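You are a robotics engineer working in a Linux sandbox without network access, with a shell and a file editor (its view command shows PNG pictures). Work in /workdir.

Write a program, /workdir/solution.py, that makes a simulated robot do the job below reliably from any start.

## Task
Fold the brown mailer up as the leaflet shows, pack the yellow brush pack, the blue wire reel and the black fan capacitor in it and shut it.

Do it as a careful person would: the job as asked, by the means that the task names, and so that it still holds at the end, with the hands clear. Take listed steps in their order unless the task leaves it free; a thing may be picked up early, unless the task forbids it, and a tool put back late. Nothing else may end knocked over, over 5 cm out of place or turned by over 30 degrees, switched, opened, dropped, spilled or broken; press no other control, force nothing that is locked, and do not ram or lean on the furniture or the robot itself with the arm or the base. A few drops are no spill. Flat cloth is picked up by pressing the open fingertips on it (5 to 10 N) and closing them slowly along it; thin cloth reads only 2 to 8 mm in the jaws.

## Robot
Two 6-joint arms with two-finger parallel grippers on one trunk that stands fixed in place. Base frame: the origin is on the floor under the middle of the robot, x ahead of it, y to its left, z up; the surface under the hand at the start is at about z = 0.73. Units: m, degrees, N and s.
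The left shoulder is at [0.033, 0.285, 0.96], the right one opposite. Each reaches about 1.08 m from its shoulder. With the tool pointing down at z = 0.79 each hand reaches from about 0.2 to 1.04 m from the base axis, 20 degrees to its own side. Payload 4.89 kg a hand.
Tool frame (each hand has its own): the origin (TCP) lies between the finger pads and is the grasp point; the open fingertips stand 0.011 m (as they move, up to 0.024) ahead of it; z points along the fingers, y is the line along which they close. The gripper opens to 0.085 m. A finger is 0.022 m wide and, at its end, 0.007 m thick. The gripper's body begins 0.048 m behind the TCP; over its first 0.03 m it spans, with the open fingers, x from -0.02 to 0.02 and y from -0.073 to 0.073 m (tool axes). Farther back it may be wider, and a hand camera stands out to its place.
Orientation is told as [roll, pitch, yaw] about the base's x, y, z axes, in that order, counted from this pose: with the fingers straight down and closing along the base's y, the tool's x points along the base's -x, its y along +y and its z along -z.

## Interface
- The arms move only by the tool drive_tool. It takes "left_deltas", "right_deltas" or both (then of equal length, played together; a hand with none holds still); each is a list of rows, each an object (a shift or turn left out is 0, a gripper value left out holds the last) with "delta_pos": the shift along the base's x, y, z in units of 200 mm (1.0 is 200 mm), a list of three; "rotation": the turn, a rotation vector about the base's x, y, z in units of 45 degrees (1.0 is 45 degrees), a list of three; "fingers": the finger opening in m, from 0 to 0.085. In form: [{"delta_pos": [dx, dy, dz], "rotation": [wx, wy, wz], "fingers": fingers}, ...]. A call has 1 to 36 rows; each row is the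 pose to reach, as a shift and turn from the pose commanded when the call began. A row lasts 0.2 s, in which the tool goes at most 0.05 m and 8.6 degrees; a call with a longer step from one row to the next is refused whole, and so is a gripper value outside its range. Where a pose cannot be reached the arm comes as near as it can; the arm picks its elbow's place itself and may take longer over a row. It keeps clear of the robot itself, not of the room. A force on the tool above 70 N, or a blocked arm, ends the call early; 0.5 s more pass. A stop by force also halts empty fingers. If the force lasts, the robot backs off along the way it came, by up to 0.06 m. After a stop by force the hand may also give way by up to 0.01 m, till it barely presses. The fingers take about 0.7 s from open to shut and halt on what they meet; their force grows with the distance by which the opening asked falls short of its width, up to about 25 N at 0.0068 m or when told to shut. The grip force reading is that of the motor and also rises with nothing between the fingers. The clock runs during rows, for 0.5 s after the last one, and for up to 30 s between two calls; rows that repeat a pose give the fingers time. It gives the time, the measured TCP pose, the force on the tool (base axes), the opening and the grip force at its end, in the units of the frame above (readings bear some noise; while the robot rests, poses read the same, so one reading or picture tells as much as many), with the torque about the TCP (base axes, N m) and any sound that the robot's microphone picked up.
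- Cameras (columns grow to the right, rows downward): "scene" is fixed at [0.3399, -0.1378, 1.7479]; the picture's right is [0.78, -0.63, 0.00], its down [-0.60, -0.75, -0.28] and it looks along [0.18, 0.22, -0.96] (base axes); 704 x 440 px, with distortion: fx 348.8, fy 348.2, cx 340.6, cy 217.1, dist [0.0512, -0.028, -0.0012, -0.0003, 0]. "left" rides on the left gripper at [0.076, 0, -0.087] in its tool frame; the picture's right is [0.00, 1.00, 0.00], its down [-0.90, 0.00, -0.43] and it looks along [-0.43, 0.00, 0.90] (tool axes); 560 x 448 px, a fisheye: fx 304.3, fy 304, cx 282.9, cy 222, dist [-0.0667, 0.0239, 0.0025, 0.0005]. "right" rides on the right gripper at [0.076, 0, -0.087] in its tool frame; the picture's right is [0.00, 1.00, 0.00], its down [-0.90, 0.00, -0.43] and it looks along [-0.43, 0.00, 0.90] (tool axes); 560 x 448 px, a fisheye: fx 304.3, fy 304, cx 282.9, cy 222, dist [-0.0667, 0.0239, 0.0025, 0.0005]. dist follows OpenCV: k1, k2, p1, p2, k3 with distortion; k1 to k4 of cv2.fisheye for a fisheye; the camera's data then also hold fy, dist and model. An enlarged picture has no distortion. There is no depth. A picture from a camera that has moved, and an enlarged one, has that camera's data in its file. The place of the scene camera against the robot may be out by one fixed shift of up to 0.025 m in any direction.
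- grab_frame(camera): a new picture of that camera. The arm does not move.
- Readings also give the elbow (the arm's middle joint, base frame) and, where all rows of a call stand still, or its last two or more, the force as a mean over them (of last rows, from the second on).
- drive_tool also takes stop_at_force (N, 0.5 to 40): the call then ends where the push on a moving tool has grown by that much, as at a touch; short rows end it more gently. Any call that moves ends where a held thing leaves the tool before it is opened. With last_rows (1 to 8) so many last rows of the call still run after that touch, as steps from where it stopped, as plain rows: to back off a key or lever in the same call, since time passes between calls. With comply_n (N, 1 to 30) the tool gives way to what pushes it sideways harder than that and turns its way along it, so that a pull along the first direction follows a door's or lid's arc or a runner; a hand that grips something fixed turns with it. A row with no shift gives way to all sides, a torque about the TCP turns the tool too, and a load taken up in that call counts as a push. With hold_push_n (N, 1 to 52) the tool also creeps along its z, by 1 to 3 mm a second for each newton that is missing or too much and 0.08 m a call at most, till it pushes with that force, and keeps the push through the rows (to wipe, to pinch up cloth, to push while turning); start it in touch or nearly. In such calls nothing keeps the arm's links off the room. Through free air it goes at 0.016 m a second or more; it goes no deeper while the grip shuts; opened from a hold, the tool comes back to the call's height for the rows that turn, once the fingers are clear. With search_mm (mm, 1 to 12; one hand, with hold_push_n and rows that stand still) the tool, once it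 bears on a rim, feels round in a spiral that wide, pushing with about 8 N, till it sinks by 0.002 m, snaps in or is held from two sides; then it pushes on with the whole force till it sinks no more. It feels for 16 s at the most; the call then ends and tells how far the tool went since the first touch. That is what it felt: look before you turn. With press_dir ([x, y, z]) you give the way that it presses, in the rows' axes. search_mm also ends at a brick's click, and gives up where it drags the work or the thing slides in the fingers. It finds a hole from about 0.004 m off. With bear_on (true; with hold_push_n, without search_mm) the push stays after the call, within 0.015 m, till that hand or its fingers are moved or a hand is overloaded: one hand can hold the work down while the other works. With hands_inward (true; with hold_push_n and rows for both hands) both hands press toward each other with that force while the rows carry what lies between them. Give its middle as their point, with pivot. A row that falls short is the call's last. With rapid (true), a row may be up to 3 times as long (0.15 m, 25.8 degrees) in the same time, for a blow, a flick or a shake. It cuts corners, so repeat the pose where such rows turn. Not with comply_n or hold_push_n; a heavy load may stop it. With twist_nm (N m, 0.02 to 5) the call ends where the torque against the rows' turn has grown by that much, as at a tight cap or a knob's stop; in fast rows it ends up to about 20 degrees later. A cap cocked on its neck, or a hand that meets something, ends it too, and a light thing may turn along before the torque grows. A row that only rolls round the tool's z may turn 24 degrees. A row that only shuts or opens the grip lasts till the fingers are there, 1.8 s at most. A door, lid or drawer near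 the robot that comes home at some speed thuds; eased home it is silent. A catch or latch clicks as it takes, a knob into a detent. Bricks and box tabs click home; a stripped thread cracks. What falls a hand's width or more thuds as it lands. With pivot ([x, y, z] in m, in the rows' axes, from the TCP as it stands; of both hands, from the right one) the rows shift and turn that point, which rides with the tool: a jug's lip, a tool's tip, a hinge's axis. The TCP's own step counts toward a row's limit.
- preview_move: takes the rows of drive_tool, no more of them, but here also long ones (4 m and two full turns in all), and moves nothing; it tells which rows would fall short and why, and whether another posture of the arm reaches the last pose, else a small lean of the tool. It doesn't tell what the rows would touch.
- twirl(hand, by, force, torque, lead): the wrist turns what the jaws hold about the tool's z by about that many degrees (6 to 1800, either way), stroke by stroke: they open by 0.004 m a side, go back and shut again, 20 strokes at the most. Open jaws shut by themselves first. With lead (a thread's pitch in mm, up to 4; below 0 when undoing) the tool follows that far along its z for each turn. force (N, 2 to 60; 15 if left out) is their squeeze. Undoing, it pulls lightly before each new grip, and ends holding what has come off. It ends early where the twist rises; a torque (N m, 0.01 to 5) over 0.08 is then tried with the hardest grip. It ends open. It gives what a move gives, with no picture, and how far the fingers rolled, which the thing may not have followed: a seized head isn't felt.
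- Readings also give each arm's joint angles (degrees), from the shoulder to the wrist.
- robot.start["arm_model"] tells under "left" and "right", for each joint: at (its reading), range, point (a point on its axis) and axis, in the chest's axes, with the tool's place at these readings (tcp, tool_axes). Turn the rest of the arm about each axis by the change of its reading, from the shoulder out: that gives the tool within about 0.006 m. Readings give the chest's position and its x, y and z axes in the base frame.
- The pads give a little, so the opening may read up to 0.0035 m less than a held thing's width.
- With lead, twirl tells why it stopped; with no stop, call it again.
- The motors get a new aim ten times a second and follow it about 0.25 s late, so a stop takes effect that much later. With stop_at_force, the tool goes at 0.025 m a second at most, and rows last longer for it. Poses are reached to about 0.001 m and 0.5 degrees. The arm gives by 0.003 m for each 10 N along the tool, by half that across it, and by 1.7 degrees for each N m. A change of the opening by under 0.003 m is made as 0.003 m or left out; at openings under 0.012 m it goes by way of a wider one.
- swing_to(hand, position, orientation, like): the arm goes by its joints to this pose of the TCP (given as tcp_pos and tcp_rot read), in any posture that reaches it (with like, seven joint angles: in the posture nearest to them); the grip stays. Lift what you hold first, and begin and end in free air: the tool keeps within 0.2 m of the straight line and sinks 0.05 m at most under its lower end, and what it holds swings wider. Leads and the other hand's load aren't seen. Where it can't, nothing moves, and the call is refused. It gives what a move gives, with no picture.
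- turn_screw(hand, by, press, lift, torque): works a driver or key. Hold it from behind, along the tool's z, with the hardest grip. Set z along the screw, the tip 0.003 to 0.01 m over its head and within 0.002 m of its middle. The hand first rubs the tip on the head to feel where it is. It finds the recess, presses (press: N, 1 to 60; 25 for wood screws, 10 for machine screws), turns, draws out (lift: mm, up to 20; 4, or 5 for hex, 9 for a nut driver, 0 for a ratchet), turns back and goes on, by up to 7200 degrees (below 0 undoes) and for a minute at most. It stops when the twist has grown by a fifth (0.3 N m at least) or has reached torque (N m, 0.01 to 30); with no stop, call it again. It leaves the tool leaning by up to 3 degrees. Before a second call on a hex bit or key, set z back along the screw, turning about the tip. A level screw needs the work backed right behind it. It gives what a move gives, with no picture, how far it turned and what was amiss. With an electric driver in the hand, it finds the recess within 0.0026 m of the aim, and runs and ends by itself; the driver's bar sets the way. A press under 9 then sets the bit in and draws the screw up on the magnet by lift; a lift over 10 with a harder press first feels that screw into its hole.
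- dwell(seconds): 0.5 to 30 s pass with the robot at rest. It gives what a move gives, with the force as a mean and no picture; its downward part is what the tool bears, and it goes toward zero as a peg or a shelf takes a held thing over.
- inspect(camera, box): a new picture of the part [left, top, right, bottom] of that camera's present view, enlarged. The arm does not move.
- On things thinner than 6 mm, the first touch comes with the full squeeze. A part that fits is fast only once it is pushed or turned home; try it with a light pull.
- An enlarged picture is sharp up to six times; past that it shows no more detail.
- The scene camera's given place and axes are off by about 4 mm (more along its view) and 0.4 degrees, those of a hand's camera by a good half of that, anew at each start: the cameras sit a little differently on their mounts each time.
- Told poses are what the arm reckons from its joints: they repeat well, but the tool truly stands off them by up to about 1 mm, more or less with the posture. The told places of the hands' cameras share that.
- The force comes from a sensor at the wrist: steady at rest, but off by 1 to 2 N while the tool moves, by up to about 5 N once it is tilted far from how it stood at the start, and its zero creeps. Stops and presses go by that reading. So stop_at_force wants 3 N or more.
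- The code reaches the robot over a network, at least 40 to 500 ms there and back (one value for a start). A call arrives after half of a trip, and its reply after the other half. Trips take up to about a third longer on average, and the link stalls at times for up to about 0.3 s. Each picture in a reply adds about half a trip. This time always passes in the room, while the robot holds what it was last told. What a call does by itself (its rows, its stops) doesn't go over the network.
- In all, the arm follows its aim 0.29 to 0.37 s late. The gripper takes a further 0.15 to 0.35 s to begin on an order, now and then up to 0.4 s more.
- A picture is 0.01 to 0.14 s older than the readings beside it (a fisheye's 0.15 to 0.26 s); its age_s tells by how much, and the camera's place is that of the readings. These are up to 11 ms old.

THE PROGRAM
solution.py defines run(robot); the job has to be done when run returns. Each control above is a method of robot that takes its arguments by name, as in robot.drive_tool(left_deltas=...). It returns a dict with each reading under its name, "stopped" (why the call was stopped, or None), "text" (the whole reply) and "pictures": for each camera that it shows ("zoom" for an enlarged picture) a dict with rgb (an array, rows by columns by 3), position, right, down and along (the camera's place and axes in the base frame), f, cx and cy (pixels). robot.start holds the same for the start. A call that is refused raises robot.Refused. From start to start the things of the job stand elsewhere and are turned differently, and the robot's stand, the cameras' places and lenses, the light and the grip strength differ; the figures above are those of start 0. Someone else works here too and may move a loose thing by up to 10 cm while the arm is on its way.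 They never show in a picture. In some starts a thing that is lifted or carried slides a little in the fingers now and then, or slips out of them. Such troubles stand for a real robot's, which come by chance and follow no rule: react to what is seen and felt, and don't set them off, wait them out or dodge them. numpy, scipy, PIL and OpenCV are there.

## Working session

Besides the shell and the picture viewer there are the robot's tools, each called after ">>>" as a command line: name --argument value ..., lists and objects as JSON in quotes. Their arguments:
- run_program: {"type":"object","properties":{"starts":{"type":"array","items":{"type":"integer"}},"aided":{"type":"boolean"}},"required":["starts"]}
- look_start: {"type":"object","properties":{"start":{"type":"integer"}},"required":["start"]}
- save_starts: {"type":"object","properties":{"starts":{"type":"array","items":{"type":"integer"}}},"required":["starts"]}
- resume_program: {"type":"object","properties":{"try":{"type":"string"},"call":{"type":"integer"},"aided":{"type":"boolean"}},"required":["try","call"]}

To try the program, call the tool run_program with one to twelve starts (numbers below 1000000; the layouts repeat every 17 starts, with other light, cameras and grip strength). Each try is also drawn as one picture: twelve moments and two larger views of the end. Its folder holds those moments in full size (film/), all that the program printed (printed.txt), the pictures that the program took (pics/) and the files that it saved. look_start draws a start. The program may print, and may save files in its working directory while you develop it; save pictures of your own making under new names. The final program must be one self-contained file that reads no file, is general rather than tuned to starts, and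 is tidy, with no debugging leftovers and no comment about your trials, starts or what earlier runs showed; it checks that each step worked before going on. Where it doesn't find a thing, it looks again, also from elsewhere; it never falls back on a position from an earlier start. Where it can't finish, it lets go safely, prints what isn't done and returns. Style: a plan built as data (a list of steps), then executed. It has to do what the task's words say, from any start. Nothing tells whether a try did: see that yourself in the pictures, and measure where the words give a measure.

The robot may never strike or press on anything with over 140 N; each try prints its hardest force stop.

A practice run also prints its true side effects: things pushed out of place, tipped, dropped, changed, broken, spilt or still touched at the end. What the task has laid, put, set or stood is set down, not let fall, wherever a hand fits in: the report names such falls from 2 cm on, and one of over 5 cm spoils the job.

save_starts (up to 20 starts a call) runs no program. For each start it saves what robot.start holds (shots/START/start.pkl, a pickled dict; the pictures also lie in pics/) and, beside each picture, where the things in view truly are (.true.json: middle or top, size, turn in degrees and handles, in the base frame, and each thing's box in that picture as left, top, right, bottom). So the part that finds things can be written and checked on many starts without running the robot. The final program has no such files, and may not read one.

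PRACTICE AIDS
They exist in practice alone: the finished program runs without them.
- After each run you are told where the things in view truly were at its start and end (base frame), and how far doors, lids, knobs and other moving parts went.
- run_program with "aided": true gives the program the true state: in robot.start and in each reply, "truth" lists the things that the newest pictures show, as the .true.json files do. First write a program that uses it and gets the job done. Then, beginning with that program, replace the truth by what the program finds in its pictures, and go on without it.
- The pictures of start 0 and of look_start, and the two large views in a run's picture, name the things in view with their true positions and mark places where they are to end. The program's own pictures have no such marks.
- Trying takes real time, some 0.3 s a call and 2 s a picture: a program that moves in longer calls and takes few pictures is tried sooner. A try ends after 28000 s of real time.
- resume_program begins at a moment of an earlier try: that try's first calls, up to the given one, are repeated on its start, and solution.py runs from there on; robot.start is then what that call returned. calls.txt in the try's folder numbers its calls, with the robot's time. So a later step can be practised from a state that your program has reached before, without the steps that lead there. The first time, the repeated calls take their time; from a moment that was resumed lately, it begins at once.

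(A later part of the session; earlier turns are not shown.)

```bash
cd /workdir && cat src/c_job.py
```

```text
# ---------------------------------------------------------------------------------------------
# The work of the hands. Poses are in the mailer's frame and written for its right side. Card
# springs back, so each fold is bent well past its final angle and held there for a moment.
# ---------------------------------------------------------------------------------------------

SET_TIME = 5.0              # seconds that a crease is held over-bent
BEHIND_EDGE = 81.0          # from the table's edge to the blank's middle while it is folded
CLOSING_RANGE = 500, 610    # the distances from the robot at which the arms best reach the lid
LOOKING = tool((125, -60, 385), 60, (23, -13))
ASIDE = tool((300, -50, 330))
SURVEY = [tool((300, -70, 380)), tool((150, 40, 330), 110, (12, 0)), LOOKING]
HAND_CORNERS = np.array([(x, s * y, z) for s in (-1, 1) for x, y, z in (
    (0, 50, 10), (0, 70, -30), (19, 73, -70), (-19, 73, -70), (-52, 16, -90), (40, 20, -120),
    (65, 18, -82), (80, 18, -100), (95, 18, -82), (95, 18, -118), (0, 40, -170), (40, 0, -170))], float)


class Job:
    def __init__(self, robot):
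        self.arms, self.eyes = Arms(robot), Eyes(robot)
        self.clicked = set()

    @property
    def frame(self):
        return self.eyes.frame

    def placed(self, poses, side):
        return [self.frame.place(mirrored(pose, side)) for pose in poses]

    def work(self, side, poses, **options):
        """Moves the hand that works on this side."""
        self.arms.play({side: self.placed(poses, side)}, **options)

    def assist(self, side, poses, **options):
        """Moves the other hand."""
        self.arms.play({-side: self.placed(poses, side)}, **options)

    def both(self, side, worker, helper, **options):
        self.arms.play({side: self.placed(worker, side), -side: self.placed(helper, side)}, **options)

    def here(self, hand, side=None):
        aim = self.arms.aim[hand]
        return mirrored(Pose(self.frame.from_base(aim.p), self.frame.R.T @ aim.R, aim.w), side or hand)

    # Looking ---------------------------------------------------------------------------------

    def view_from(self, pose, frame=None):
        """Takes the hands to a pose and its mirror image; gives what their cameras see there."""
        paths = {}
        for hand in HAND:
            aim = self.arms.aim[hand]
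            rise = max(0.0, self.frame.origin[2] + 150 - fingertips(aim)[2])
            paths[hand] = [shifted(aim, rise * UP)] + [(frame or self.frame).place(mirrored(pose, hand))] * 3
        self.arms.move(paths)
        return [self.eyes.view(name) for name in HAND.values()]

    def look(self, moved=()):
        """Finds the mailer anew, and the angles of the panels that may have moved."""
        for pose in (LOOKING, shifted(LOOKING, (20, 0, 70)), SURVEY[1]):
            if self.eyes.follow(self.view_from(pose), moved):
                return
        raise Trouble('the mailer is not to be seen')

    def let_go(self):
        """Puts down what is carried, frees the fingers and draws them back the way they point."""
        for hand in HAND:
            if self.arms.opening(hand) > self.arms.aim[hand].w + 1.5:
                if self.arms.carrying:
                    self.arms.carrying = False
                    self.arms.lower(hand, fingertips(self.arms.pose(hand))[2] - self.frame.origin[2] - 4)
                self.arms.grip(hand, min(85.0, self.arms.opening(hand) + 14))
        self.arms.carrying = False
        low = [hand for hand in HAND if fingertips(self.arms.aim[hand])[2] < self.frame.origin[2] + 280]
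        if low:
            self.arms.move({hand: [shifted(self.arms.aim[hand], -90 * self.arms.aim[hand].R[:, 2])] for hand in low}, step=15)

    # Getting ready ---------------------------------------------------------------------------

    def find_blank(self):
        views = []
        for shift in ((0, 0), (130, 0), (0, 150), (0, -150)):
            views += self.view_from(LOOKING, self.frame.moved(*shift))
            if self.eyes.find_blank(views):
                return
        raise Trouble('the blank is not to be seen')

    def touch_blank(self, force):
        """Sets the shut fingers of both hands on the side flaps."""
        tips = tool((135, 0, 9), 90)
        self.both(RIGHT, [shifted(tips, 60 * UP)] + [tips] * 3, [mirrored(p, LEFT) for p in [shifted(tips, 60 * UP)] + [tips] * 3])
        for hand in HAND:
            self.arms.press(hand, force, 6)

    def survey(self):
        """Feels the table's height, trues the hand cameras on the blank, and finds the rest."""
        before = self.frame
        self.touch_blank(5)
        heights = [fingertips(self.arms.pose(hand))[2] - CARD for hand in HAND]
        log(self, f'table {heights}')
        facing = Frame(*self.frame.origin, -90)
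        views = [view for pose in SURVEY for view in self.view_from(pose, facing)]
        self.eyes.calibrate(views, np.mean(heights))
        if np.ptp(heights) > 2.2 or np.linalg.norm((self.frame.origin - before.origin)[:2]) > 25:
            raise Trouble('the blank did not lie under both hands')
        self.eyes.find_edge(views)
        for item in ITEMS:
            self.eyes.find_item(item, views)

    def way_to_edge(self):
        """The way, as rows of x, y and yaw, that best keeps the blank off the things to be packed."""
        start, t = vec(*self.frame.origin[:2], self.frame.yaw), np.linspace(0, 1, 13)[:, None]
        things = [spot.to_base(outline_of(item)) for item, spot in self.eyes.spots.items()]

        def crowding(x, y, yaw):
            room = min((blank_distance(Frame(x, y, 0, yaw).from_base(points)).min() for points in things), default=99)
            return max(0.0, 16 - room)

        def way(y, bend):
            shift = vec(self.eyes.edge(y) + BEHIND_EDGE, y, self.eyes.edge_yaw) - start
            return start + shift * (2 * t * (1 - t) * bend + t * t)

        def cost(rows):
            return 2 * crowding(*rows[-1]) + np.mean([crowding(*row) for row in rows]) + 0.1 * abs(rows[-1, 1])

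        y = min(range(-100, 101, 5), key=lambda y: cost(way(y, 0.5)))
        bends = itertools.product((0.5, 0.0, 1.0), repeat=3)
        return min((way(y, vec(*bend)) for bend in bends), key=cost)

    def bring_to_edge(self):
        """Slides the blank square to the table's edge, so that the front wall overhangs it."""
        for stroke in range(8):
            way = self.way_to_edge()
            way -= way[0]
            if np.all(np.abs(way[-1]) < (4, 8, 1.5)):
                return
            self.touch_blank(12)
            tips = {hand: self.here(hand, RIGHT) for hand in HAND}
            count = int(np.ceil(np.abs(way[-1] / (12, 12, 4)).max())) + 1
            creep = 1.2 if stroke == 0 else 1.5
            rows = [[creep * ramp(t, np.linspace(0, 1, len(way)), column) for column in way.T] for t in np.linspace(0, 1, count)]
            frames = [self.frame.moved(dx, dy, 0, turned) for dx, dy, turned in rows + rows[-1:]]
            self.arms.play({hand: [frame.place(tips[hand]) for frame in frames]
                            + [frames[-1].place(shifted(tips[hand], z * UP)) for z in (5, 15, 60)] for hand in HAND})
            self.eyes.frame = self.frame.moved(*way[-1, :2], 0, way[-1, 2])
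            self.look()
            log(self, f'dragged {way[-1]}')
        raise Trouble('the blank would not slide to the edge')

    def overhang(self):
        """The v of the table's edge."""
        return self.eyes.edge(self.frame.origin[1]) - self.frame.origin[0]

    # Walls and ears --------------------------------------------------------------------------

    def raise_back_wall(self):
        """Tips the blank over the edge, slips a finger under the lid's end and swings it over."""
        edge = self.overhang()

        def on_front_wall(a, up=0.0):
            lever = 118 + edge
            return tool((-20, edge - lever * cos(a), CARD - lever * sin(a) + up), 0, (0, 0), 85, (-9.5, 0, 0))

        def under_lid(a, u=68, up=0.0):
            out = vec(0, sin(a), -cos(a))
            lean = ramp(a, [7, 50, 90, 130], [62, 55, 35, 25]), ramp(a, [20, 60, 90, 115], [0, 16, 12, 0])
            at = vec(u, 64 + 222 * cos(a), 1.5 + 222 * sin(a) + up) + 1.5 * out
            return touching(at, out, ramp(a, [7, 90], [-90, 0]), lean)

        self.both(RIGHT, [under_lid(7.5, 150, 70), under_lid(7.5, 150)], [on_front_wall(0, 60), on_front_wall(0, 5)])
        self.assist(RIGHT, [on_front_wall(a, -1.2) for a in [*span(0, 20, 4), 20]])
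        log(self, 'seesaw')
        self.work(RIGHT, [under_lid(7.5)], step=25)
        on_base = tool((-30, 5, 18), 0, (0, 0), 85)
        self.assist(RIGHT, [on_front_wall(a) for a in span(20, 0, 3)] + [on_front_wall(0, 25), shifted(on_base, 12 * UP)] + [on_base] * 3)
        self.arms.bear_down(LEFT, 25, 15)
        self.work(RIGHT, [under_lid(a) for a in [*span(7.5, 70, 6), 70, 70, *span(70, 18, 8)]])
        log(self, 'creased')
        on_flap = tool((-172, -8, 11), -90, (-25, 0), 85)
        self.assist(RIGHT, [shifted(self.here(LEFT, RIGHT), 30 * UP), shifted(on_flap, 25 * UP)] + [on_flap] * 3)
        self.arms.bear_down(LEFT, 22, 6)
        self.work(RIGHT, [under_lid(a) for a in span(18, 149, 7)])
        log(self, 'back wall over')
        self.arms.wait(SET_TIME)
        self.work(RIGHT, [under_lid(a) for a in span(149, 75, 8)] + [under_lid(75, 150), under_lid(75, 220, 60)])

    def raise_front_wall(self):
        """Reaches under the overhanging front wall and swings it over the base."""
        def under(a, r):
            w = ramp(a, [40, 110], [85, 30])
            at = vec(76, -64 - r * cos(a) - 1.5 * sin(a), 1.5 + r * sin(a) - 1.5 * cos(a))
            return tool(at, 90, (0, -ramp(a, [50, 90], [35, 28])), w, (0, w / 2, 0))

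        on_base = tool((-75, 24, 9), 0, (0, -5), 85)
        self.both(RIGHT, [tool((120, -80, 140), 90, (0, -15), 85), under(25, 105), under(-18, 92), under(-22, 64)],
                  [tool((-90, -30, 150), 0, (0, -5), 85), tool((-75, -10, 60), 0, (0, -5), 85)] + [on_base] * 3)
        self.arms.bear_down(LEFT, 35, 6)
        self.work(RIGHT, [under(a, ramp(a, [20, 80], [63, 56])) for a in span(-22, 143, 9)])
        log(self, 'front wall over')
        self.arms.wait(SET_TIME)
        self.work(RIGHT, [under(a, 58) for a in span(143, 70, 12)] + [shifted(under(70, 58), (u, 0, 90)) for u in (0, 90)])
        self.assist(RIGHT, [shifted(self.here(LEFT, RIGHT), by) for by in ((0, -20, 90), (-60, -30, 150))])

    def turn_ears(self, side):
        def back(a):
            along, out = vec(cos(a), -sin(a), 0), vec(sin(a), cos(a), 0)
            lean = ramp(a, [0, 70, 110, 150], [36, 38, 25, 5]), ramp(a, [0, 40, 100, 150], [32, 22, -18, -33])
            return touching(vec(99.8, 66.5, ramp(a, [100, 150], [20, 15])) + 47 * along + 1.5 * out, out, 90, lean)

        def front(a):
            along, out = vec(cos(a), sin(a), 0), vec(sin(a), -cos(a), 0)
            lean = ramp(a, [0, 60, 110, 150], [0, 33, 30, 10]), ramp(a, [-35, 20, 110, 150], [-4, -10, 0, 14])
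            return touching(vec(99.8, -66.5, ramp(a, [100, 150], [20, 15])) + 43 * along + 1.5 * out, out, 0, lean)

        other_ears_in = self.eyes.folds[f'{HAND[-side]} back ear'] > 45
        on_flap = tool((-152, -8, 9), -90, (0, 0), 85) if other_ears_in else tool((-150, -12, 9), 0, (0, 0), 85)
        self.both(side, [tool((250, -20, 140), 45, (15, 0)), shifted(back(-25), (70, -10, 40)), shifted(back(-25), (30, 0, 0)), back(-25)],
                  [shifted(on_flap, (-20, -10, 120))] + [on_flap] * 3)
        self.arms.bear_down(-side, 30, 6)
        self.work(side, [back(a) for a in span(-25, 156, 10)])
        log(self, 'back ear over')
        self.arms.wait(SET_TIME)
        self.work(side, [back(a) for a in span(156, 70, 12)]
                  + [tool((175, 10, 45), 60, (20, 5)), tool((195, -45, 35), 20), shifted(front(-40), (55, 0, 10))])
        self.work(side, [front(a) for a in span(-40, 156, 10)])
        log(self, 'front ear over')
        self.arms.wait(SET_TIME)
        self.work(side, [front(a) for a in span(156, 100, 12)] + [shifted(front(100), (35, -5, 65))])

    def raise_outer_wall(self, side):
        """Tilts the blank by its front wall, slips a finger under the side flap and swings it up."""
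        def pinching(tilt, w=0.0):
            pose, R, pivot = tool((-40, -64, 40), -90, (0, 0), w), turn([-tilt, 0, 0]), vec(0, 64, 0)
            return Pose(pivot + R @ (pose.p - pivot), R @ pose.R, w)

        def under(a):
            r = ramp(a, [8, 60], [128, 122])
            at = 103.3 + r * cos(a) + 1.5 * sin(a), ramp(a, [20, 80], [-40, -5]), 1.5 + r * sin(a)
            return one_finger(at, ramp(a, [15, 90], [50, 30]), ramp(a, [40, 80], [85, 55]))

        def check_pinch():
            if not 1.0 < self.arms.opening(-side) < 8:
                raise Trouble('the front wall is not in the fingers')

        self.both(side, [one_finger((275, -40, 130), 50), one_finger((275, -40, 17), 50)],
                  [shifted(pinching(0, 50), (0, -10, 90)), shifted(pinching(0, 50), (0, -5, 0))])
        self.assist(side, [pinching(0)] * 6)
        check_pinch()
        self.assist(side, [pinching(tilt) for tilt in span(0, 20, 4)])
        log(self, 'tilted ' + where(self, -side))
        check_pinch()
        self.work(side, [under(7)], step=25)
        self.assist(side, [pinching(tilt) for tilt in [*span(20, 0, 4), 0, 0]])
        self.arms.press(-side, 12, 0)
        self.work(side, [under(a) for a in span(7, 97, 6)])
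        log(self, 'outer wall up')
        self.work(side, [under(a) for a in span(90, 40, 8)] + [one_finger((250, -20, 90), 50), one_finger((260, -20, 160), 40)])
        self.assist(side, [pinching(0)] + [pinching(0, 40)] * 4 + [shifted(pinching(0, 40), 90 * UP)])

    def hold_back_wall(self, side):
        """The other hand draws the back wall upright by the top edge of its own side's ear."""
        def on_ear(d, up):
            at = vec(-100, 64 + 69.2 * sin(d) - 26 * cos(d), 1.5 + 69.2 * cos(d) + 26 * sin(d) + up)
            return touching(at, UP, -90, (0, -30))

        leaning = max(3.5, 90 - self.eyes.folds['back wall'])
        self.assist(side, [shifted(on_ear(leaning, 80), (0, -40, 0)), on_ear(leaning, 25)] + [on_ear(leaning, 4)] * 3)
        rest = self.arms.force(-side)
        sunk = self.arms.press(-side, 4.5, 4, rest, stiffness=2.0) - 4
        self.assist(side, [on_ear(d, -sunk - 1.5 * (leaning - d) / leaning) for d in span(leaning, 3.5, 4)])
        self.arms.press(-side, 12, 0, rest)
        log(self, f'back wall held {leaning:.0f} {sunk:.1f}')

    def press_wall_top(self, side, force):
        on_top = tool((98.5, -10, 82))
        self.work(side, [shifted(on_top, 30 * UP)] * 2 + [on_top] * 3)
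        rest = self.arms.force(side)
        self.arms.press(side, 8, 6, rest)
        self.arms.press(side, force, 0, rest)

    def squeeze_wall(self, side):
        """Squeezes the double wall at its foot, which brings the tabs to their slots."""
        self.work(side, [one_finger((105.5, 0, z), ramp(z, [11, 39], [0, 15]), ramp(z, [11, 39], [38, 29])) for z in span(39, 11, 6)])
        shut = one_finger((105, 0, 11), 0, 10)
        self.work(side, [one_finger((105, 0, 11), 0, w) for w in (30, 30, 24, 24, 18, 18, 12, 12)] + [shut._replace(w=0)] * 3)
        log(self, 'squeezed ' + where(self, side))
        self.work(side, [shut._replace(w=26)] * 4 + [shifted(shut, 95 * UP)._replace(w=26)])

    def roll_inner_wall(self, side):
        """Stands the outer wall against the ears and rolls the inner wall down till it clicks."""
        def upper_finger(at, w):
            return tool(at, 0, (48, 0), w, (0, w / 2, 0))

        def pushing(a, g):
            top = vec(103.3 + 74 * cos(a), 0, 1.5 + 74 * sin(a))
            at = top + 38 * vec(cos(a + g), 0, sin(a + g)) + 3 * vec(sin(a + g), 0, -cos(a + g))
            return upper_finger(at, ramp(a, [55, 75], [20, 58]))

        def rolling(g):
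            half = (180 - g) / 2
            return one_finger((104.8, 0, 40 - 4 * sin(half)), half, 72 * sin(half) + 9.6 * cos(half))

        resting = self.eyes.folds[f'{HAND[side]} outer wall']
        below_end = upper_finger((119 + 154 * cos(resting), 0, 154 * sin(resting) - 28), 20)
        self.work(side, [shifted(below_end, (35, -10, 130))])
        if -side in self.clicked:
            self.press_wall_top(-side, 20)
        else:
            self.hold_back_wall(side)
        self.arms.heard = ''
        self.work(side, [shifted(below_end, (25, 0, 25)), below_end, below_end])
        self.work(side, [pushing(a, ramp(a, [45, 90], [15, 40])) for a in span(resting + 14, 90, 7)]
                  + [pushing(90, g) for g in span(40, 85, 8)], step=18)
        log(self, 'pushed')
        self.work(side, [rolling(g) for g in [*span(90, 150, 6), 150, 150]])
        log(self, 'rolled')
        self.squeeze_wall(side)
        self.assist(side, [shifted(self.here(-side, side), (0, -20, 60)), tool((-230, -40, 220))])
        for attempt in range(3):
            if attempt:
                astride = one_finger((108, 0, 39), 10, 45)
                self.work(side, [shifted(astride, 60 * UP)] * 4 + [astride])
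                self.squeeze_wall(side)
            self.press_wall_top(side, 28)
            log(self, 'seated ' + where(self, side))
            self.work(side, [shifted(self.here(side), 30 * UP)])
            if 'click' in self.arms.heard:
                self.clicked.add(side)
                return
        raise Trouble('the tabs did not click into their slots')

    def slide_back(self):
        """Takes the box by its left wall and slides it away from the table's edge."""
        x = self.frame.origin[0]
        goal = self.frame.moved(max(0.0, np.clip(x + 40, *CLOSING_RANGE) - x), turned=-90 - self.frame.yaw)
        astride = tool((100, 0, 52), 0, (0, -8), 10)._replace(w=36)
        self.work(LEFT, [shifted(astride, 60 * UP), astride])
        if not 6 < self.arms.grip(LEFT, 0) < 14:
            raise Trouble('the side wall is not in the fingers')
        self.arms.play({LEFT: [goal.place(self.here(LEFT, RIGHT))] * 2}, step=12, swing=2)
        self.eyes.frame = goal
        self.arms.grip(LEFT, 30)

    # Packing ---------------------------------------------------------------------------------

    @staticmethod
    def holding(item, u, v, z, w):
        """The hand round an item whose foot is at u, v, z; it leans away from the open lid."""
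        return tool((u, v + 1, z + 4.5), 0, (0, -12), item.width)._replace(w=w)

    def grasp_frame(self, item):
        """Of the ways to take an item, one that keeps the hand off the box and the wrist easy."""
        spot = self.eyes.spots[item]
        turns = np.arange(0, 360, 30) - 90 if item.round else spot.yaw + vec(0, 180)

        def merit(frame):
            pose = frame.place(self.holding(item, 0, 0, 0, 0))
            points = self.frame.from_base(pose.p + HAND_CORNERS @ pose.R.T)
            room = min(np.linalg.norm(points - np.clip(points, low, high), axis=1).min() for low, high in BOX_BOUNDS)
            return min(room, 25) - 0.08 * abs(frame.yaw + 90) - 100 * (abs(frame.yaw + 90) > 150)

        return max((Frame(*spot.origin, (yaw + 270) % 360 - 270) for yaw in turns), key=merit)

    def seek(self, item, views):
        for pose in SURVEY:
            if self.eyes.find_item(item, views):
                return
            views = self.view_from(pose)
        if not self.eyes.find_item(item, views + [self.eyes.view('scene')]):
            raise Trouble(f'the {item.name} is not to be seen')

    def pick(self, item):
        """Takes an item off the table; gives the hand that holds it."""
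        wide = min(85.0, item.width + 30)
        if item not in self.eyes.spots:
            self.seek(item, [])
        for _ in range(4):
            grasp = self.grasp_frame(item)
            side = RIGHT if self.frame.from_base(grasp.origin)[0] > 0 else LEFT
            hover = grasp.place(self.holding(item, 0, 0, 100, wide))
            rise = max(0.0, self.arms.aim[side].p[2] - hover.p[2] - 60)
            self.arms.play({side: [shifted(hover, rise * UP)] + [hover] * 3, -side: self.placed([ASIDE], -side)})
            self.seek(item, [self.eyes.view(HAND[side])])
            last, grasp = grasp, self.grasp_frame(item)
            if np.linalg.norm(grasp.origin - last.origin) < 20 and abs(grasp.yaw - last.yaw) < 35:
                break
        self.arms.play({side: [grasp.place(self.holding(item, 0, 0, item.height + 4, wide))] * 3})
        if self.arms.lower(side, item.height + 4) > 4:
            raise Trouble(f'the fingers came down on the {item.name}')
        if abs(self.arms.grip(side, 0) - item.width) > 5:
            raise Trouble(f'the {item.name} is not in the fingers')
        log(self, 'gripped ' + where(self, side))
        return side

    def pack(self, item):
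        """Sets an item on the floor of the box, and pushes it aside to make room for the next."""
        side = self.pick(item)
        u, v = item.set_down
        self.arms.carrying = True
        lifted = shifted(self.here(side, RIGHT), 100 * UP)
        wide_of_lid = side * max(290.0, abs(lifted.p[0]))
        way = [lifted, shifted(lifted, (wide_of_lid - lifted.p[0], 0, 0)), self.holding(item, wide_of_lid, -10, 100, 0)]
        way += [self.holding(item, u, v, 100, 0)] + [self.holding(item, u, v, 30, 0)] * 3
        self.arms.play({side: self.placed(way, RIGHT)}, step=30)
        if abs(self.arms.opening(side) - item.width) > 8:
            raise Trouble(f'the {item.name} slipped out of the fingers')
        left = self.arms.lower(side, 29)
        log(self, f'set down {left:.1f} ' + where(self, side))
        self.arms.carrying = False
        self.arms.grip(side, item.width + 8)
        way = [self.holding(item, u, v, 32, item.width + 8)]
        if item.push:
            def beside(pushed, z):
                return tool((u + np.sign(item.push) * (pushed - item.width / 2 - 14.5), v, z), 0, (0, -12))
            way += [beside(0, 38)] * 4 + [beside(-4, 38), beside(-4, 22), beside(-4, 7.5)]
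            way += [beside(pushed, 7.5) for pushed in span(0, abs(item.push), 6)]
            way += [beside(abs(item.push), 7.5), beside(abs(item.push) - 4, 9), beside(abs(item.push) - 4, 38)]
        self.arms.play({side: self.placed(way + [shifted(way[-1], (0, -10, 90))], RIGHT)}, step=15)

    # The lid ---------------------------------------------------------------------------------

    def hold_side_wall(self, side):
        """One fingertip on the top of this side's wall, clear of where the lid comes down."""
        on_top = tool((101.5, -6, 76), 0, (42, 0), 85, (0, 42.5, 0))
        self.work(side, [shifted(on_top, (50, -25, 80)), shifted(on_top, (5, 0, 15))] + [shifted(on_top, 4 * UP)] * 3)
        self.arms.bear_down(side, 36, 4)

    def leave_side_wall(self, side):
        self.work(side, [shifted(self.here(side), by) for by in ((0, 0, 14), (20, 0, 30), (60, -25, 80))])

    def fold_wing(self, side):
        def behind(a):
            along, out = vec(cos(a), -sin(a), 0), vec(sin(a), cos(a), 0)
            lid_gives = ramp(a, [-30, 0, 40, 90, 130, 160], [0, 0, -12, -4, 10, 17])
            lean = ramp(a, [0, 45, 90, 130, 160], [55, 55, 45, 30, 15]), ramp(a, [0, 45, 90, 130, 160], [12, 0, -15, -32, -38])
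            return touching(vec(92.2, 64 + lid_gives, 142) + 51 * along + 1.5 * out, out, 0, lean)

        self.work(side, [shifted(behind(-25), (70, -90, 60))])
        self.hold_side_wall(-side)
        self.work(side, [shifted(behind(-25), (40, 0, 0))] + [behind(a) for a in span(-25, 152, 10)])
        log(self, 'wing over')
        self.arms.wait(SET_TIME)
        self.work(side, [behind(a) for a in span(152, 75, 12)] + [shifted(behind(75), (50, -40, 30))])
        self.leave_side_wall(-side)

    def nearer_side(self):
        return LEFT if self.frame.origin[1] > 0 else RIGHT

    def fold_tuck(self):
        def pinching(a, w=0.0, out=0.0):
            hinge = vec(0, ramp(a, [0, 60], [64, 94]), ramp(a, [0, 30, 60], [198.5, 198, 195.5]))
            return tool(hinge + (34 + out) * vec(0, -sin(a), cos(a)), 90, (0, -a), w)

        side = self.nearer_side()
        self.work(side, [tool((150, -20, 350), 70, (15, 0), 70)])
        self.hold_side_wall(-side)
        self.work(side, [pinching(0, 70, 60), pinching(0, 70)] + [pinching(0, w) for w in (50, 30, 10, 0, 0, 0)])
        self.work(side, [pinching(a) for a in span(0, 80, 7)])
        log(self, 'tuck over')
        self.work(side, [pinching(a) for a in span(80, 44, 8)] + [pinching(44, 50)] * 4 + [pinching(44, 50, 60)])
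        self.leave_side_wall(-side)

    def shut_lid(self):
        """Carries lid and tuck down between the fingers till the tuck is in, then presses it home."""
        def on_lid(a, r, face=1.5):
            return vec(0, 64, 74.6) + r * vec(0, -cos(a), sin(a)) + face * vec(0, sin(a), cos(a))

        def on_tuck(a, t, r):
            return on_lid(a, 124.3, 0) + r * vec(0, -cos(a - t), sin(a - t)) + 1.5 * vec(0, sin(a - t), cos(a - t))

        def pushing(t):
            return tool(on_tuck(ramp(t, [45, 70, 90], [90, 80, 78]), t, 44), 90, (0, 18), 58, (0, 29, 0))

        def cradling(a):
            t = ramp(a, [55, 78], [112, 90])
            back, front = on_lid(a, ramp(t, [90, 110], [97, 82.3])), on_tuck(a, t, ramp(t, [90, 110], [44, 40]))
            lean = np.degrees(np.arctan2(front[2] - back[2], back[1] - front[1]))
            return tool((back + front) / 2, 90, (0, lean), np.linalg.norm(back - front))

        def pressing(a, w=85.0, lean=12.0):
            return tool(on_lid(a, 82.3), 90, (0, lean), w, (0, -w / 2, 0))

        side = self.nearer_side()
        self.work(side, [shifted(pushing(35), (70, -50, 80))])
        self.hold_side_wall(-side)
        self.work(side, [shifted(pushing(35), 30 * UP)] + [pushing(t) for t in span(35, 90, 8)])
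        self.work(side, [cradling(a) for a in [*span(78, 50, 4), 50, 50, *span(47, 24, 3)]])
        log(self, 'entered')
        entered = cradling(24)
        lean = np.degrees(np.arcsin(-entered.R[1, 2]))
        self.work(side, [pressing(24, ramp(k, [0, 1], [entered.w, 85]), ramp(k, [0, 1], [lean, 12])) for k in span(0, 1, 0.125)])
        self.work(side, [pressing(a) for a in span(24, -1, 3)])
        log(self, 'down')
        self.arms.wait(SET_TIME + 3)
        self.work(side, [shifted(pressing(0), z * UP) for z in (5, 10, 20, 40, 100)])
        self.leave_side_wall(-side)
```

```bash
cd /workdir && cat src/b_model.py src/d_plan.py src/dev.py src/dev_true.py
```

```text
# ---------------------------------------------------------------------------------------------
# The mailer and the things to be packed
# ---------------------------------------------------------------------------------------------

CARD = 3.0
Panel = namedtuple('Panel', 'parent hinge axis outline')
Item = namedtuple('Item', 'name width length height round set_down push')
PACK = Item('yellow brush pack', 40.0, 70.0, 16.0, False, (-26, 8), -36)
REEL = Item('blue wire reel', 52.0, 52.0, 17.0, True, (27, -17), 29)
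CAPACITOR = Item('black fan capacitor', 38.0, 55.0, 17.0, False, (3, 21), 0)
ITEMS = PACK, REEL, CAPACITOR
BOX_BOUNDS = (vec(-105, -66, 0), vec(105, 66, 77)), (vec(-157, 52, 77), vec(157, 78, 270))


def rectangle(u0, u1, v0, v1):
    return [(u0, v0), (u1, v0), (u1, v1), (u0, v1)]


def cut_blank():
    """The panels as they lie flat; a positive turn about a hinge's axis folds the panel inward."""
    ear = [(100.8, 135.2), (135, 132.6), (160.2, 119), (160.2, 71), (156.5, 67.4), (100.8, 67.4)]
    wing = [(93.3, 140), (104, 142), (114, 146), (126, 155), (140, 169), (156.3, 192), (156.3, 233), (93.3, 255)]
    tuck = [(87.8, 261.4), (87.8, 308), (85, 318.5), (77.3, 326.2), (66.8, 329)]
    panels = {}

    def add(name, parent, hinge, axis, outline, flip=(1, 1)):
        flat = np.column_stack([np.array(outline, float) * flip, np.full(len(outline), CARD / 2)])
        panels[name] = Panel(parent, vec(*hinge, CARD / 2), vec(*axis, 0), flat)

    add('base', None, (0, 0), (1, 0), rectangle(-103.3, 103.3, -64, 64))
    add('front wall', 'base', (0, -64), (-1, 0), rectangle(-100.8, 100.8, -137.1, -64))
    add('back wall', 'base', (0, 64), (1, 0), rectangle(-100.8, 100.8, 64, 137.1))
    add('lid', 'back wall', (0, 137.1), (1, 0), rectangle(-93.3, 93.3, 137.1, 261.4))
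    add('tuck', 'lid', (0, 261.4), (1, 0), tuck + [(-u, v) for u, v in reversed(tuck)])
    for s, side in HAND.items():
        add(f'{side} front ear', 'front wall', (s * 99.8, 0), (0, -s), ear, (s, -1))
        add(f'{side} back ear', 'back wall', (s * 99.8, 0), (0, -s), ear, (s, 1))
        add(f'{side} wing', 'lid', (s * 92.2, 0), (0, -s), wing, (s, 1))
        add(f'{side} outer wall', 'base', (s * 103.3, 0), (0, -s), rectangle(103.3, 176.4, -65.5, 65.5), (s, 1))
        add(f'{side} wall top', f'{side} outer wall', (s * 176.4, 0), (0, -s), rectangle(176.4, 183, -61.7, 61.7), (s, 1))
        add(f'{side} inner wall', f'{side} wall top', (s * 183, 0), (0, -s),
            [(183, -61.7), (254.5, -58.6), (254.5, 58.6), (183, 61.7)], (s, 1))
    return panels


PANELS = cut_blank()


def blank_distance(points):
    """How far points of the mailer's frame lie from the flat blank, or a little less."""
    points = np.asarray(points)[:, None, :2]
    return np.linalg.norm(points - np.clip(points, *PANEL_BOUNDS), axis=2).min(axis=1)


PANEL_BOUNDS = [np.array([f(panel.outline[:, :2], axis=0) for panel in PANELS.values()]) for f in (np.min, np.max)]


def outline_of(item):
    """The rim of an item's top face in its own frame."""
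    if item.round:
        rim = [(item.width / 2 * cos(a), item.width / 2 * sin(a)) for a in range(0, 360, 15)]
    else:
        rim = rectangle(-item.width / 2, item.width / 2, -item.length / 2, item.length / 2)
    return np.array([(u, v, item.height) for u, v in rim])


# ---------------------------------------------------------------------------------------------
# The plan: each step, with the angles that its panels have to rest at afterwards
# ---------------------------------------------------------------------------------------------

Step = namedtuple('Step', 'title action arguments folds packs', defaults=((), {}, None))


def sided(title, action, order, folds):
    return [Step(title.format(HAND[side]), action, (side,), {f'{HAND[side]} {panel}': limits for panel, limits in folds.items()})
            for side in order]


PLAN = [
    Step('find the blank', Job.find_blank),
    Step('survey the table', Job.survey),
    Step("slide the blank to the table's edge", Job.bring_to_edge),
    Step('raise the back wall', Job.raise_back_wall, folds={'back wall': (62, 95)}),
    Step('raise the front wall', Job.raise_front_wall, folds={'front wall': (68, 98)}),
    *sided('turn in the {} ears', Job.turn_ears, (RIGHT, LEFT), {'front ear': (80, 105), 'back ear': (80, 105)}),
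    *sided('raise the {} outer wall', Job.raise_outer_wall, (LEFT, RIGHT), {'outer wall': (28, 60)}),
    *sided('roll down the {} inner wall', Job.roll_inner_wall, (RIGHT, LEFT),
           {'outer wall': (84, 96), 'wall top': (80, 100), 'inner wall': (80, 100)}),
    Step("slide the box back from the table's edge", Job.slide_back),
    *[Step(f'pack the {item.name}', Job.pack, (item,), packs=item) for item in ITEMS],
    *sided('fold the {} wing', Job.fold_wing, (RIGHT, LEFT), {'wing': (86, 112)}),
    Step('fold the tuck', Job.fold_tuck, folds={'tuck': (33, 80)}),
    Step('shut the lid', Job.shut_lid, folds={'lid': (85, 95), 'tuck': (82, 98)}),
]


def carry_out(job, step):
    for attempt in range(3):
        try:
            step.action(job, *step.arguments)
            job.look(step.folds)
            log(job, step.title.upper())
            for panel, (low, high) in step.folds.items():
                if not low <= job.eyes.folds[panel] <= high:
                    raise Trouble(f'the {panel} rests at {job.eyes.folds[panel]:.0f} degrees')
            return True
        except Trouble as trouble:
            print(f'{step.title}: {trouble}')
            log(job, 'TROUBLE')
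            job.let_go()
            job.look(step.folds)
    return False


def run(robot):
    job = Job(robot)
    log(job, 'job')
    for number, step in enumerate(PLAN):
        if not carry_out(job, step):
            print('Not done: ' + '; '.join(step.title for step in PLAN[number:]))
            return
    print('Done.')

np.set_printoptions(precision=1, suppress=True, linewidth=200)
SH={'front wall':'F','back wall':'B','lid':'lid','tuck flap':'tuck','left front ear':'lfe','right front ear':'rfe','left back ear':'lbe','right back ear':'rbe','left outer wall':'lo','left wall top':'lt','left inner wall':'li','right outer wall':'ro','right wall top':'rt','right inner wall':'ri','left lid wing':'lw','right lid wing':'rw'}
TRUE_NAME={n:'brown mailer '+n.replace('wing','lid wing').replace('tuck','tuck flap') for n in PANELS}
DEV={'last':{},'heard':0,'looks':[],'truth':[]}
_print=print
def print(*a,**k):
    if 'Mock' in globals(): return _print(*a)
    with open('log.txt','a') as f: _print(*a,file=f)
    if isinstance(a[0],str) and re.match(r'Done|Not done|[a-z][^#]*: ',a[0]): _print(*a)
class Tap:
    """keeps the newest truth and all texts"""
    def __init__(s,r): s.r=r; s.start=r.start; s.Refused=r.Refused; s.text=''; s.truth={}; s.n=0
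    def __getattr__(s,k):
        f=getattr(s.r,k)
        def g(**a):
            o=f(**a); s.text+=o['text']+'\n'; s.n+=1; s.clock=o.get('clock',0)
            if k!='grab_frame' or a.get('camera')!='right': s.truth={}
            s.truth.update({t['name']:t for t in o.get('truth') or []}); return o
        return g
def log(job,tag=''):
    arms=job.arms
    if tag=='job':
        arms.robot=job.eyes.robot=Tap(arms.robot); return
    tap=arms.robot; t=tap.truth; m=t.get('brown mailer',{})
    now={v:round(t['brown mailer '+k]['now']) for k,v in SH.items() if 'brown mailer '+k in t}
    s=' '.join(f'{k}={v}' for k,v in now.items() if abs(v-DEV['last'].get(k,0))>1); DEV['last'].update({k:v for k,v in now.items() if abs(v-DEV['last'].get(k,0))>1})
    F=' '.join(f"{'LR'[h>0]}{np.round(job.frame.R.T@arms.force(h)).astype(int)}" for h in HAND if np.linalg.norm(arms.force(h))>2.5).replace('  ',' ').replace('[ ','[')
    e=[f"{'LR'[h>0]}err{job.frame.R.T@(arms.pose(h).p-arms.aim[h].p)}" for h in HAND if np.linalg.norm(arms.pose(h).p-arms.aim[h].p)>2+0.5*np.linalg.norm(arms.force(h))]
    pos=f"{' '.join(str(int(round(x*1000))) for x in m['centre'][:2])} {m.get('yaw'):.0f}" if m else ''
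    it=''
    if tag.startswith('PACK') and m:
        f=Frame(m['centre'][0]*1000,m['centre'][1]*1000,729.4,m['yaw']); it='; '.join(f"{i.name.split()[-1]} {f.from_base(1000*np.array(t[i.name]['centre'])).round()} {t[i.name]['yaw']-m['yaw']:.0f} t{t[i.name]['tilt']}" for i in ITEMS if i.name in t)
    print(f"{arms.reply['clock']:.0f} #{tap.n} {tag}: {s} | {pos} {F} {it}",*e,flush=True)
    extra={l.strip()[:150] for l in tap.text.replace('clock:','\nclock:').split('\n') if l.strip() and not l.startswith(('left_','right_','clock','chest','right joints','left joints','picture','left:','right:'))}
    extra={re.sub(r'; the commanded.*','',x) for x in extra}
    if extra: print('    !',' / '.join(extra)[:400])
    tap.text=''
    if type(tap.r).__name__=='Mock': print('      ',tap.r.report()); tap.r.snap(); tap.r.marks.append((tag,len(tap.r.poses)))
    if tag.isupper() and DEV['looks']:
        import pickle; DEV['looks'][-1]['tag']=tag
        if type(tap.r).__name__!='Mock': pickle.dump(DEV['looks'],open('looks.pkl','wb'))
def where(J,h):
    p=J.arms.pose(h); return f'tip{J.frame.from_base(fingertips(p))} w{p.w:.1f}'
def record(robot,name):
    r=robot.grab_frame(camera=name); p=dict(r['pictures'][name]); p['png']=cv2.imencode('.png',p.pop('rgb'))[1]
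    DEV['looks'].append({'camera':name,'picture':p,'truth':r.get('truth'),'call':robot.n,'clock':r.get('clock'),'tcp':{k:r[k] for k in r if 'tcp' in k or 'width' in k}}); return r
EDGES=[(569, 61, 392), (683, 56, 556), (474, 119, 344), (552, 105, 400), (530, 81, 352), (611, -4, 496), (591, 105, 436), (696, -85, 464), (588, 27, 412), (672, 56, 496), (639, 30, 460), (701, -71, 552), (596, -42, 388), (702, 20, 512), (655, 59, 512), (581, 77, 348), (696, 23, 508)]
class Eyes:
    def __init__(s,robot):
        s.robot=robot; s.frame=Frame(580,0,730,-90); s.folds=dict.fromkeys(PANELS,0.0); s.spots={}; s.edge_yaw=-90; s.xe=None
    def view(s,name): return {t['name']:t for t in record(s.robot,name)['truth']}
    def edge(s,y): return s.xe
    def follow(s,views,moved=()):
        t={}
        for v in views: t.update(v)
        if 'brown mailer' not in t:
            if not any('mailer' in n for n in t): return False
            print('   (no base in truth)')
        else:
            m=t['brown mailer']; A=[m['yaw']]+[np.degrees(np.arctan2(*(k*np.array(t['brown mailer '+n]['axis'])[1::-1]))) for n,k in(('front wall',-1),('back wall',1)) if 'axis' in t.get('brown mailer '+n,{})]
            s.frame=Frame(m['centre'][0]*1000,m['centre'][1]*1000,s.frame.origin[2],np.mean([(a+270)%360-270 for a in A]))
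        for n in moved: s.folds[n]=np.mean(moved[n])
        s.folds.update({n:t[q]['now'] for n,q in TRUE_NAME.items() if q in t})
        return True
    def find_blank(s,views):
        ok=s.follow(views); f=s.frame
        s.xe=getattr(s.robot.r,'xe',None) if type(s.robot.r).__name__=='Mock' else min(EDGES,key=lambda e:np.hypot(e[0]-f.origin[0],e[1]-f.origin[1]))[2]-4
        return ok
    def calibrate(s,views,z): s.follow(views[-2:]); s.frame=Frame(*s.frame.origin[:2],z,s.frame.yaw)
    def find_edge(s,views): pass
    def find_item(s,item,views):
        for v in views:
            if item.name in v:
                m=v[item.name]; s.spots[item]=Frame(m['centre'][0]*1000,m['centre'][1]*1000,s.frame.origin[2],m['yaw']); return True
        return False
```

```bash
cd /workdir && ls runs | tail -14; cat runs/030_start0/log.txt | cut -c1-230 | head -75
```

```text
026_start4
027_start4
028_start4
029_start4
030_start0
030_start11
030_start14
030_start15
030_start16
030_start2
030_start3
030_start6
030_start7
030_start9
6 #6 FIND THE BLANK:  | 569 61 -54  
    ! taken
17 #12 table [np.float64(729.2333188707944), np.float64(728.8331679827784)]:  | 569 61 -54 L[-1 -1 6] R[0 0 4] 
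34 #24 SURVEY THE TABLE:  | 569 61 -54  
    ! taken
51 #33 dragged [-100.  -61.  -36.]:  | 509 1 -74  
    ! taken
67 #43 dragged [-40.   -1.  -15.9]:  | 490 -1 -81  
    ! taken
88 #56 dragged [-21.    1.   -8.8]:  | 480 -1 -85  
    ! taken
104 #66 dragged [-11.    1.   -4.8]:  | 475 0 -88  
    ! taken
119 #75 dragged [-6.   0.  -2.1]:  | 472 0 -89  
    ! taken
121 #78 SLIDE THE BLANK TO THE TABLE'S EDGE:  | 472 0 -89  
    ! taken
129 #80 seesaw: F=-5 | 469 0 -89 L[1 -2 2] R[-1 2 0] 
146 #87 creased: F=0 B=22 | 468 2 -88 L[3 1 25] R[-2 2 -1] 
159 #92 back wall over: lid=17 lbe=-2 | 468 2 -88 L[2 -1 25] R[0 3 1] 
173 #97 RAISE THE BACK WALL: lid=5 | 468 2 -88  
    ! taken
188 #103 front wall over: F=138 B=77 lfe=-6 rfe=-6 | 468 2 -87 L[-1 2 28] R[0 -4 6] 
202 #109 RAISE THE FRONT WALL: F=81 lfe=-1 rfe=-1 | 467 2 -87  
    ! taken
217 #115 back ear over: B=74 rbe=154 | 467 2 -87 L[0 -1 26] 
234 #118 front ear over: F=79 rfe=153 rbe=90 | 467 2 -87 L[0 -1 27] 
246 #123 TURN IN THE RIGHT EARS: rfe=90 | 466 3 -87  
    ! taken
261 #129 back ear over: lbe=153 | 466 3 -87 R[0 0 24] 
278 #132 front ear over: lfe=155 lbe=90 | 466 3 -87 R[-1 0 24] 
289 #137 TURN IN THE LEFT EARS: lfe=91 | 466 2 -87  
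    ! taken
298 #140 tilted tip[ 39.7 -42.9  81.4] w2.9: F=90 B=68 | 471 2 -87 L[2 0 2] 
308 #145 outer wall up: lo=90 lt=8 li=7 | 467 2 -88 R[2 -2 14] 
317 #150 RAISE THE LEFT OUTER WALL: lo=42 lt=1 li=1 | 467 2 -87  
    ! taken
325 #153 tilted tip[-39.7 -42.1  80.9] w2.9: B=66 | 472 3 -87  
336 #158 outer wall up: ro=90 rt=7 ri=6 | 468 4 -86 L[-1 -1 12] 
344 #163 RAISE THE RIGHT OUTER WALL: rt=1 ri=1 | 468 4 -87  
    ! taken
356 #169 back wall held 12 0.2: F=81 B=74 | 468 4 -87 L[0 -2 12] 
363 #171 pushed: rfe=108 rbe=104 ro=93 rt=59 ri=15 | 467 4 -88 L[1 -3 11] R[0 2 5] 
366 #172 rolled: rfe=114 rbe=106 rt=24 ri=85 | 467 4 -88 L[1 -1 10] R[-9 -10 49] 
376 #174 squeezed tip[95.   3.4 21.5] w34.5: rfe=90 lbe=79 rbe=90 lo=40 ro=90 rt=41 ri=113 | 469 -3 -88 L[0 -5 9] R[-10  4 22] 
roll down the right inner wall: the right hand found nothing to press on
390 #181 TROUBLE: B=82 rt=59 ri=121 | 453 4 -87  
roll down the right inner wall: the left hand found nothing to press on
408 #192 TROUBLE: lid=3 lbe=82 rt=46 ri=117 | 378 -111 -27 R[2 2 0] 
    ! taken
roll down the right inner wall: a move did not reach its end (the pose is out of reach)
419 #198 TROUBLE: ri=114 | 383 -210 34  
    ! taken / left hand out of reach, approached as far as the arm can: row 1 (row 1: the arm would meet the other arm; short by 0.017 m and 3.0 degrees)
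Not done: roll down the right inner wall; roll down the left inner wall; slide the box back from the table's edge; pack the yellow brush pack; pack the blue wire reel; pack the black fan capacitor; fold the right wing; fold the le
```

```bash
cd /workdir && for s in 2 3 6 7 9 11 14 15 16; do echo == $s; awk '/RAISE THE RIGHT OUTER/{f=1} f{print; n++} n>=9{exit}' runs/030_start$s/log.txt | cut -c1-200; done
```

```text
== 2
292 #134 RAISE THE RIGHT OUTER WALL: rt=1 ri=1 | 421 66 -88  
    ! taken
304 #140 back wall held 12 -0.3: F=82 B=74 | 421 66 -88 L[-2 -3 13] 
310 #142 pushed: rfe=107 lbe=93 rbe=104 ro=92 rt=58 ri=17 | 420 67 -89 L[-1 -4 12] R[-2 1 5] 
314 #143 rolled: rfe=115 ro=94 rt=23 ri=86 | 421 67 -89 L[-1 -3 11] R[-11 -9 48] 
roll down the right inner wall: a move did not reach its end (stopped in row 4 (right hand): the force on the tool passed its limit at 80 N (the readings are from after the stop); the commanded pose i
315 #144 TROUBLE: rfe=93 rbe=95 ro=91 rt=39 ri=67 | 421 67 -89 L[-2 -2 7] 
    ! stopped in row 4 (right hand): the force on the tool passed its limit at 80 N (the readings are from after the stop) / stops so far: 1, the hardest at 80 N
337 #158 back wall held 12 0.1: B=82 | 421 68 -89 L[-1 -3 14] 
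== 3
316 #143 RAISE THE RIGHT OUTER WALL: rt=1 ri=1 | 474 48 -91  
    ! taken
332 #152 back wall held 12 -1.4: F=81 B=74 | 474 49 -91 L[0 -4 13] R[-1 -1 3] 
338 #154 pushed: rfe=111 rbe=105 ro=93 rt=60 ri=16 | 474 49 -91 L[1 -5 13] R[1 0 8] 
342 #155 rolled: rt=23 ri=88 | 474 49 -91 L[1 -3 12] R[-9 -9 50] 
349 #157 squeezed tip[97.6  0.8 18.9] w63.3: rfe=90 lbe=75 rbe=89 lo=40 ro=89 rt=32 ri=103 | 475 36 -91 L[0 -3 10] R[-4 1 4] 
370 #166 seated tip[ 98.1 -10.1  76.6] w0.0: B=77 rbe=92 ro=50 rt=36 ri=80 | 477 59 -91 R[2 -5 26] 
    ! stopped in row 1 (right hand): the held thing left the tool
379 #170 squeezed tip[97.3  0.6 20.3] w34.0: rfe=73 rbe=74 ro=0 rt=6 ri=138 | 471 94 -91 R[-7 0 17] 
== 6
283 #138 RAISE THE RIGHT OUTER WALL: rt=1 ri=1 | 516 78 -90  
    ! taken
294 #144 back wall held 12 0.5: F=81 B=73 | 516 78 -89 L[0 -4 14] R[-1 -2 3] 
300 #146 pushed: rfe=116 rbe=106 ro=93 rt=55 ri=20 | 516 78 -90 L[0 -4 14] R[0 -3 9] 
303 #147 rolled: rfe=123 rt=32 ri=72 | 516 78 -90 L[1 -4 13] R[-14 -10 52] 
roll down the right inner wall: a move did not reach its end (stopped in row 4 (right hand): the force on the tool passed its limit at 74 N (the readings are from after the stop); the commanded pose i
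304 #148 TROUBLE: rfe=102 lbe=87 rbe=99 rt=42 ri=60 | 517 77 -90 L[0 -4 7] R[0 0 3] 
    ! stops so far: 1, the hardest at 74 N / stopped in row 4 (right hand): the force on the tool passed its limit at 74 N (the readings are from after the stop)
323 #160 back wall held 12 0.8: B=82 ri=36 | 517 77 -90 L[0 -4 14] R[0 -2 3] 
== 7
284 #136 RAISE THE RIGHT OUTER WALL: rt=1 ri=1 | 541 -38 -90  
    ! taken
296 #143 back wall held 12 0.9: F=82 B=74 | 541 -38 -90 L[0 -2 11] R[2 3 0] 
302 #145 pushed: rfe=108 rbe=104 ro=93 rt=59 ri=16 | 541 -37 -90 L[1 -2 10] R[4 3 5] 
308 #148 rolled: rfe=93 rbe=92 ro=91 rt=24 ri=107 | 542 -37 -90 L[0 0 13] R[-4 0 30] 
    ! stopped in row 1 (right hand): the held thing left the tool / stopped in row 13 (right hand): the held thing left the tool
314 #150 squeezed tip[95.5  4.1 21.1] w25.7: rfe=90 lbe=86 rbe=90 rt=45 ri=118 | 543 -41 -90 L[0 -6 12] R[-9 3 25] 
roll down the right inner wall: the right hand found nothing to press on
328 #157 TROUBLE: B=82 rt=59 ri=121 | 527 -36 -90  
== 9
346 #165 RAISE THE RIGHT OUTER WALL: rt=1 ri=1 | 568 3 -90  
    ! taken
362 #174 back wall held 12 -0.2: F=82 B=74 | 568 3 -90 L[-1 -1 11] 
368 #176 pushed: rfe=115 rbe=105 ro=93 rt=58 ri=18 | 568 3 -90 L[-1 -3 10] R[1 0 6] 
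371 #177 rolled: rt=22 ri=87 | 568 3 -90 L[0 -2 9] R[-12 -8 50] 
roll down the right inner wall: a move did not reach its end (stopped in row 5 (right hand): the force on the tool passed its limit at 75 N (the readings are from after the stop); the commanded pose i
373 #178 TROUBLE: rbe=101 lo=40 rt=29 ri=79 | 571 2 -91 R[2 3 7] 
    ! stopped in row 5 (right hand): the force on the tool passed its limit at 75 N (the readings are from after the stop) / stops so far: 1, the hardest at 75 N
395 #192 back wall held 12 0.1: B=83 ri=46 | 570 7 -91 L[-1 -1 10] R[-1 2 2] 
== 11
296 #136 RAISE THE RIGHT OUTER WALL: rt=1 ri=1 | 626 0 -91  
    ! taken
309 #143 back wall held 12 0.8: F=81 B=75 | 626 0 -91 L[0 -3 12] 
315 #145 pushed: rfe=112 rbe=105 ro=93 rt=59 ri=16 | 626 1 -91 L[1 -4 11] R[1 1 6] 
318 #146 rolled: rfe=116 rt=25 ri=83 | 626 1 -91 L[1 -3 9] R[-11 -10 47] 
327 #148 squeezed tip[98.   0.3 21.2] w70.7: rfe=91 lbe=75 rbe=89 lo=40 ro=89 rt=35 ri=99 | 627 -13 -91 L[1 -2 8] R[-4 -1 4] 
349 #157 seated tip[93.9 -9.7 81.3] w0.0: B=78 rfe=93 rbe=98 ro=58 rt=30 ri=83 | 625 -13 -91 R[-7 -6 31] 
358 #161 squeezed tip[101.8   1.7  28.6] w72.0: B=80 rfe=91 rbe=75 ro=41 rt=46 ri=71 | 627 13 -91 R[7 -2 20] 
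roll down the right inner wall: the right hand found nothing to press on
== 14
275 #132 RAISE THE RIGHT OUTER WALL: rt=1 ri=1 | 587 52 -89  
    ! taken
287 #139 back wall held 12 0.0: F=81 B=74 | 587 52 -89 L[1 -1 12] R[2 0 2] 
293 #141 pushed: rfe=109 lbe=93 rbe=104 ro=93 rt=57 ri=18 | 587 53 -89 L[1 -2 12] R[2 0 8] 
296 #142 rolled: rfe=112 rt=20 ri=90 | 587 53 -89 L[1 1 10] R[-10 -10 46] 
302 #144 squeezed tip[96.9  0.4 19.7] w62.0: rfe=90 lbe=80 rbe=89 ro=89 rt=30 ri=105 | 588 41 -90 L[0 -1 11] R[-4 1 7] 
324 #154 seated tip[94.7 -9.8 80.7] w0.0: F=79 B=78 rfe=94 rbe=98 ro=57 ri=84 | 588 40 -90 R[-5 -7 31] 
    ! stopped in row 7 (right hand): the held thing left the tool
332 #158 squeezed tip[102.7   2.4  26.4] w61.2: F=83 rfe=78 rbe=91 ro=42 rt=48 ri=70 | 588 71 -89 R[10 1 25] 
== 15
418 #175 RAISE THE RIGHT OUTER WALL: rt=1 ri=1 | 424 0 -89 R[2 -2 -1] 
    ! taken
434 #182 back wall held 12 -0.6: F=82 B=74 | 425 0 -89 L[0 -1 12] R[1 -4 0] 
440 #184 pushed: rfe=108 lbe=94 rbe=104 ro=93 rt=58 ri=17 | 424 1 -90 L[1 -2 12] R[3 -4 5] 
445 #185 rolled: rfe=110 rbe=102 rt=15 ri=98 | 424 1 -90 L[1 -1 11] R[-10 -13 53] 
456 #187 squeezed tip[97.7  1.8 20.1] w54.0: rfe=90 lbe=81 rbe=89 lo=40 ro=90 rt=28 ri=114 | 426 -9 -90 L[0 -3 9] R[-6 0 12] 
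479 #196 seated tip[100.1  -9.7  71. ] w0.0: F=80 B=76 rbe=86 ro=46 rt=38 ri=78 | 427 28 -89 R[9 -4 27] 
    ! stopped in row 7 (right hand): the held thing left the tool
roll down the right inner wall: a move did not reach its end (stopped in row 7 (right hand): the force on the tool passed its limit at 84 N (the readings are from after the stop); the commanded pose i
== 16
319 #150 RAISE THE RIGHT OUTER WALL: rt=1 ri=1 | 579 4 -90  
    ! taken
332 #157 back wall held 12 0.2: F=81 B=74 | 579 4 -90 L[-1 -3 13] 
338 #159 pushed: rfe=108 lbe=92 rbe=104 ro=93 rt=57 ri=17 | 578 5 -90 L[1 -3 13] R[1 -1 5] 
341 #160 rolled: rfe=116 rt=25 ri=82 | 578 5 -90 L[1 -3 12] R[-11 -10 44] 
353 #163 squeezed tip[98.2  0.4 20.3] w71.6: rfe=90 lbe=71 rbe=89 lo=40 ro=89 rt=31 ri=100 | 579 -11 -90 L[0 -1 12] R[-5 -1 4] 
    ! stopped in row 9 (right hand): the held thing left the tool
374 #172 seated tip[93.5 -9.5 80.7] w0.0: B=78 rbe=99 ro=59 ri=83 | 577 -10 -90 R[-7 -7 31] 
    ! stopped in row 7 (right hand): the held thing left the tool
```

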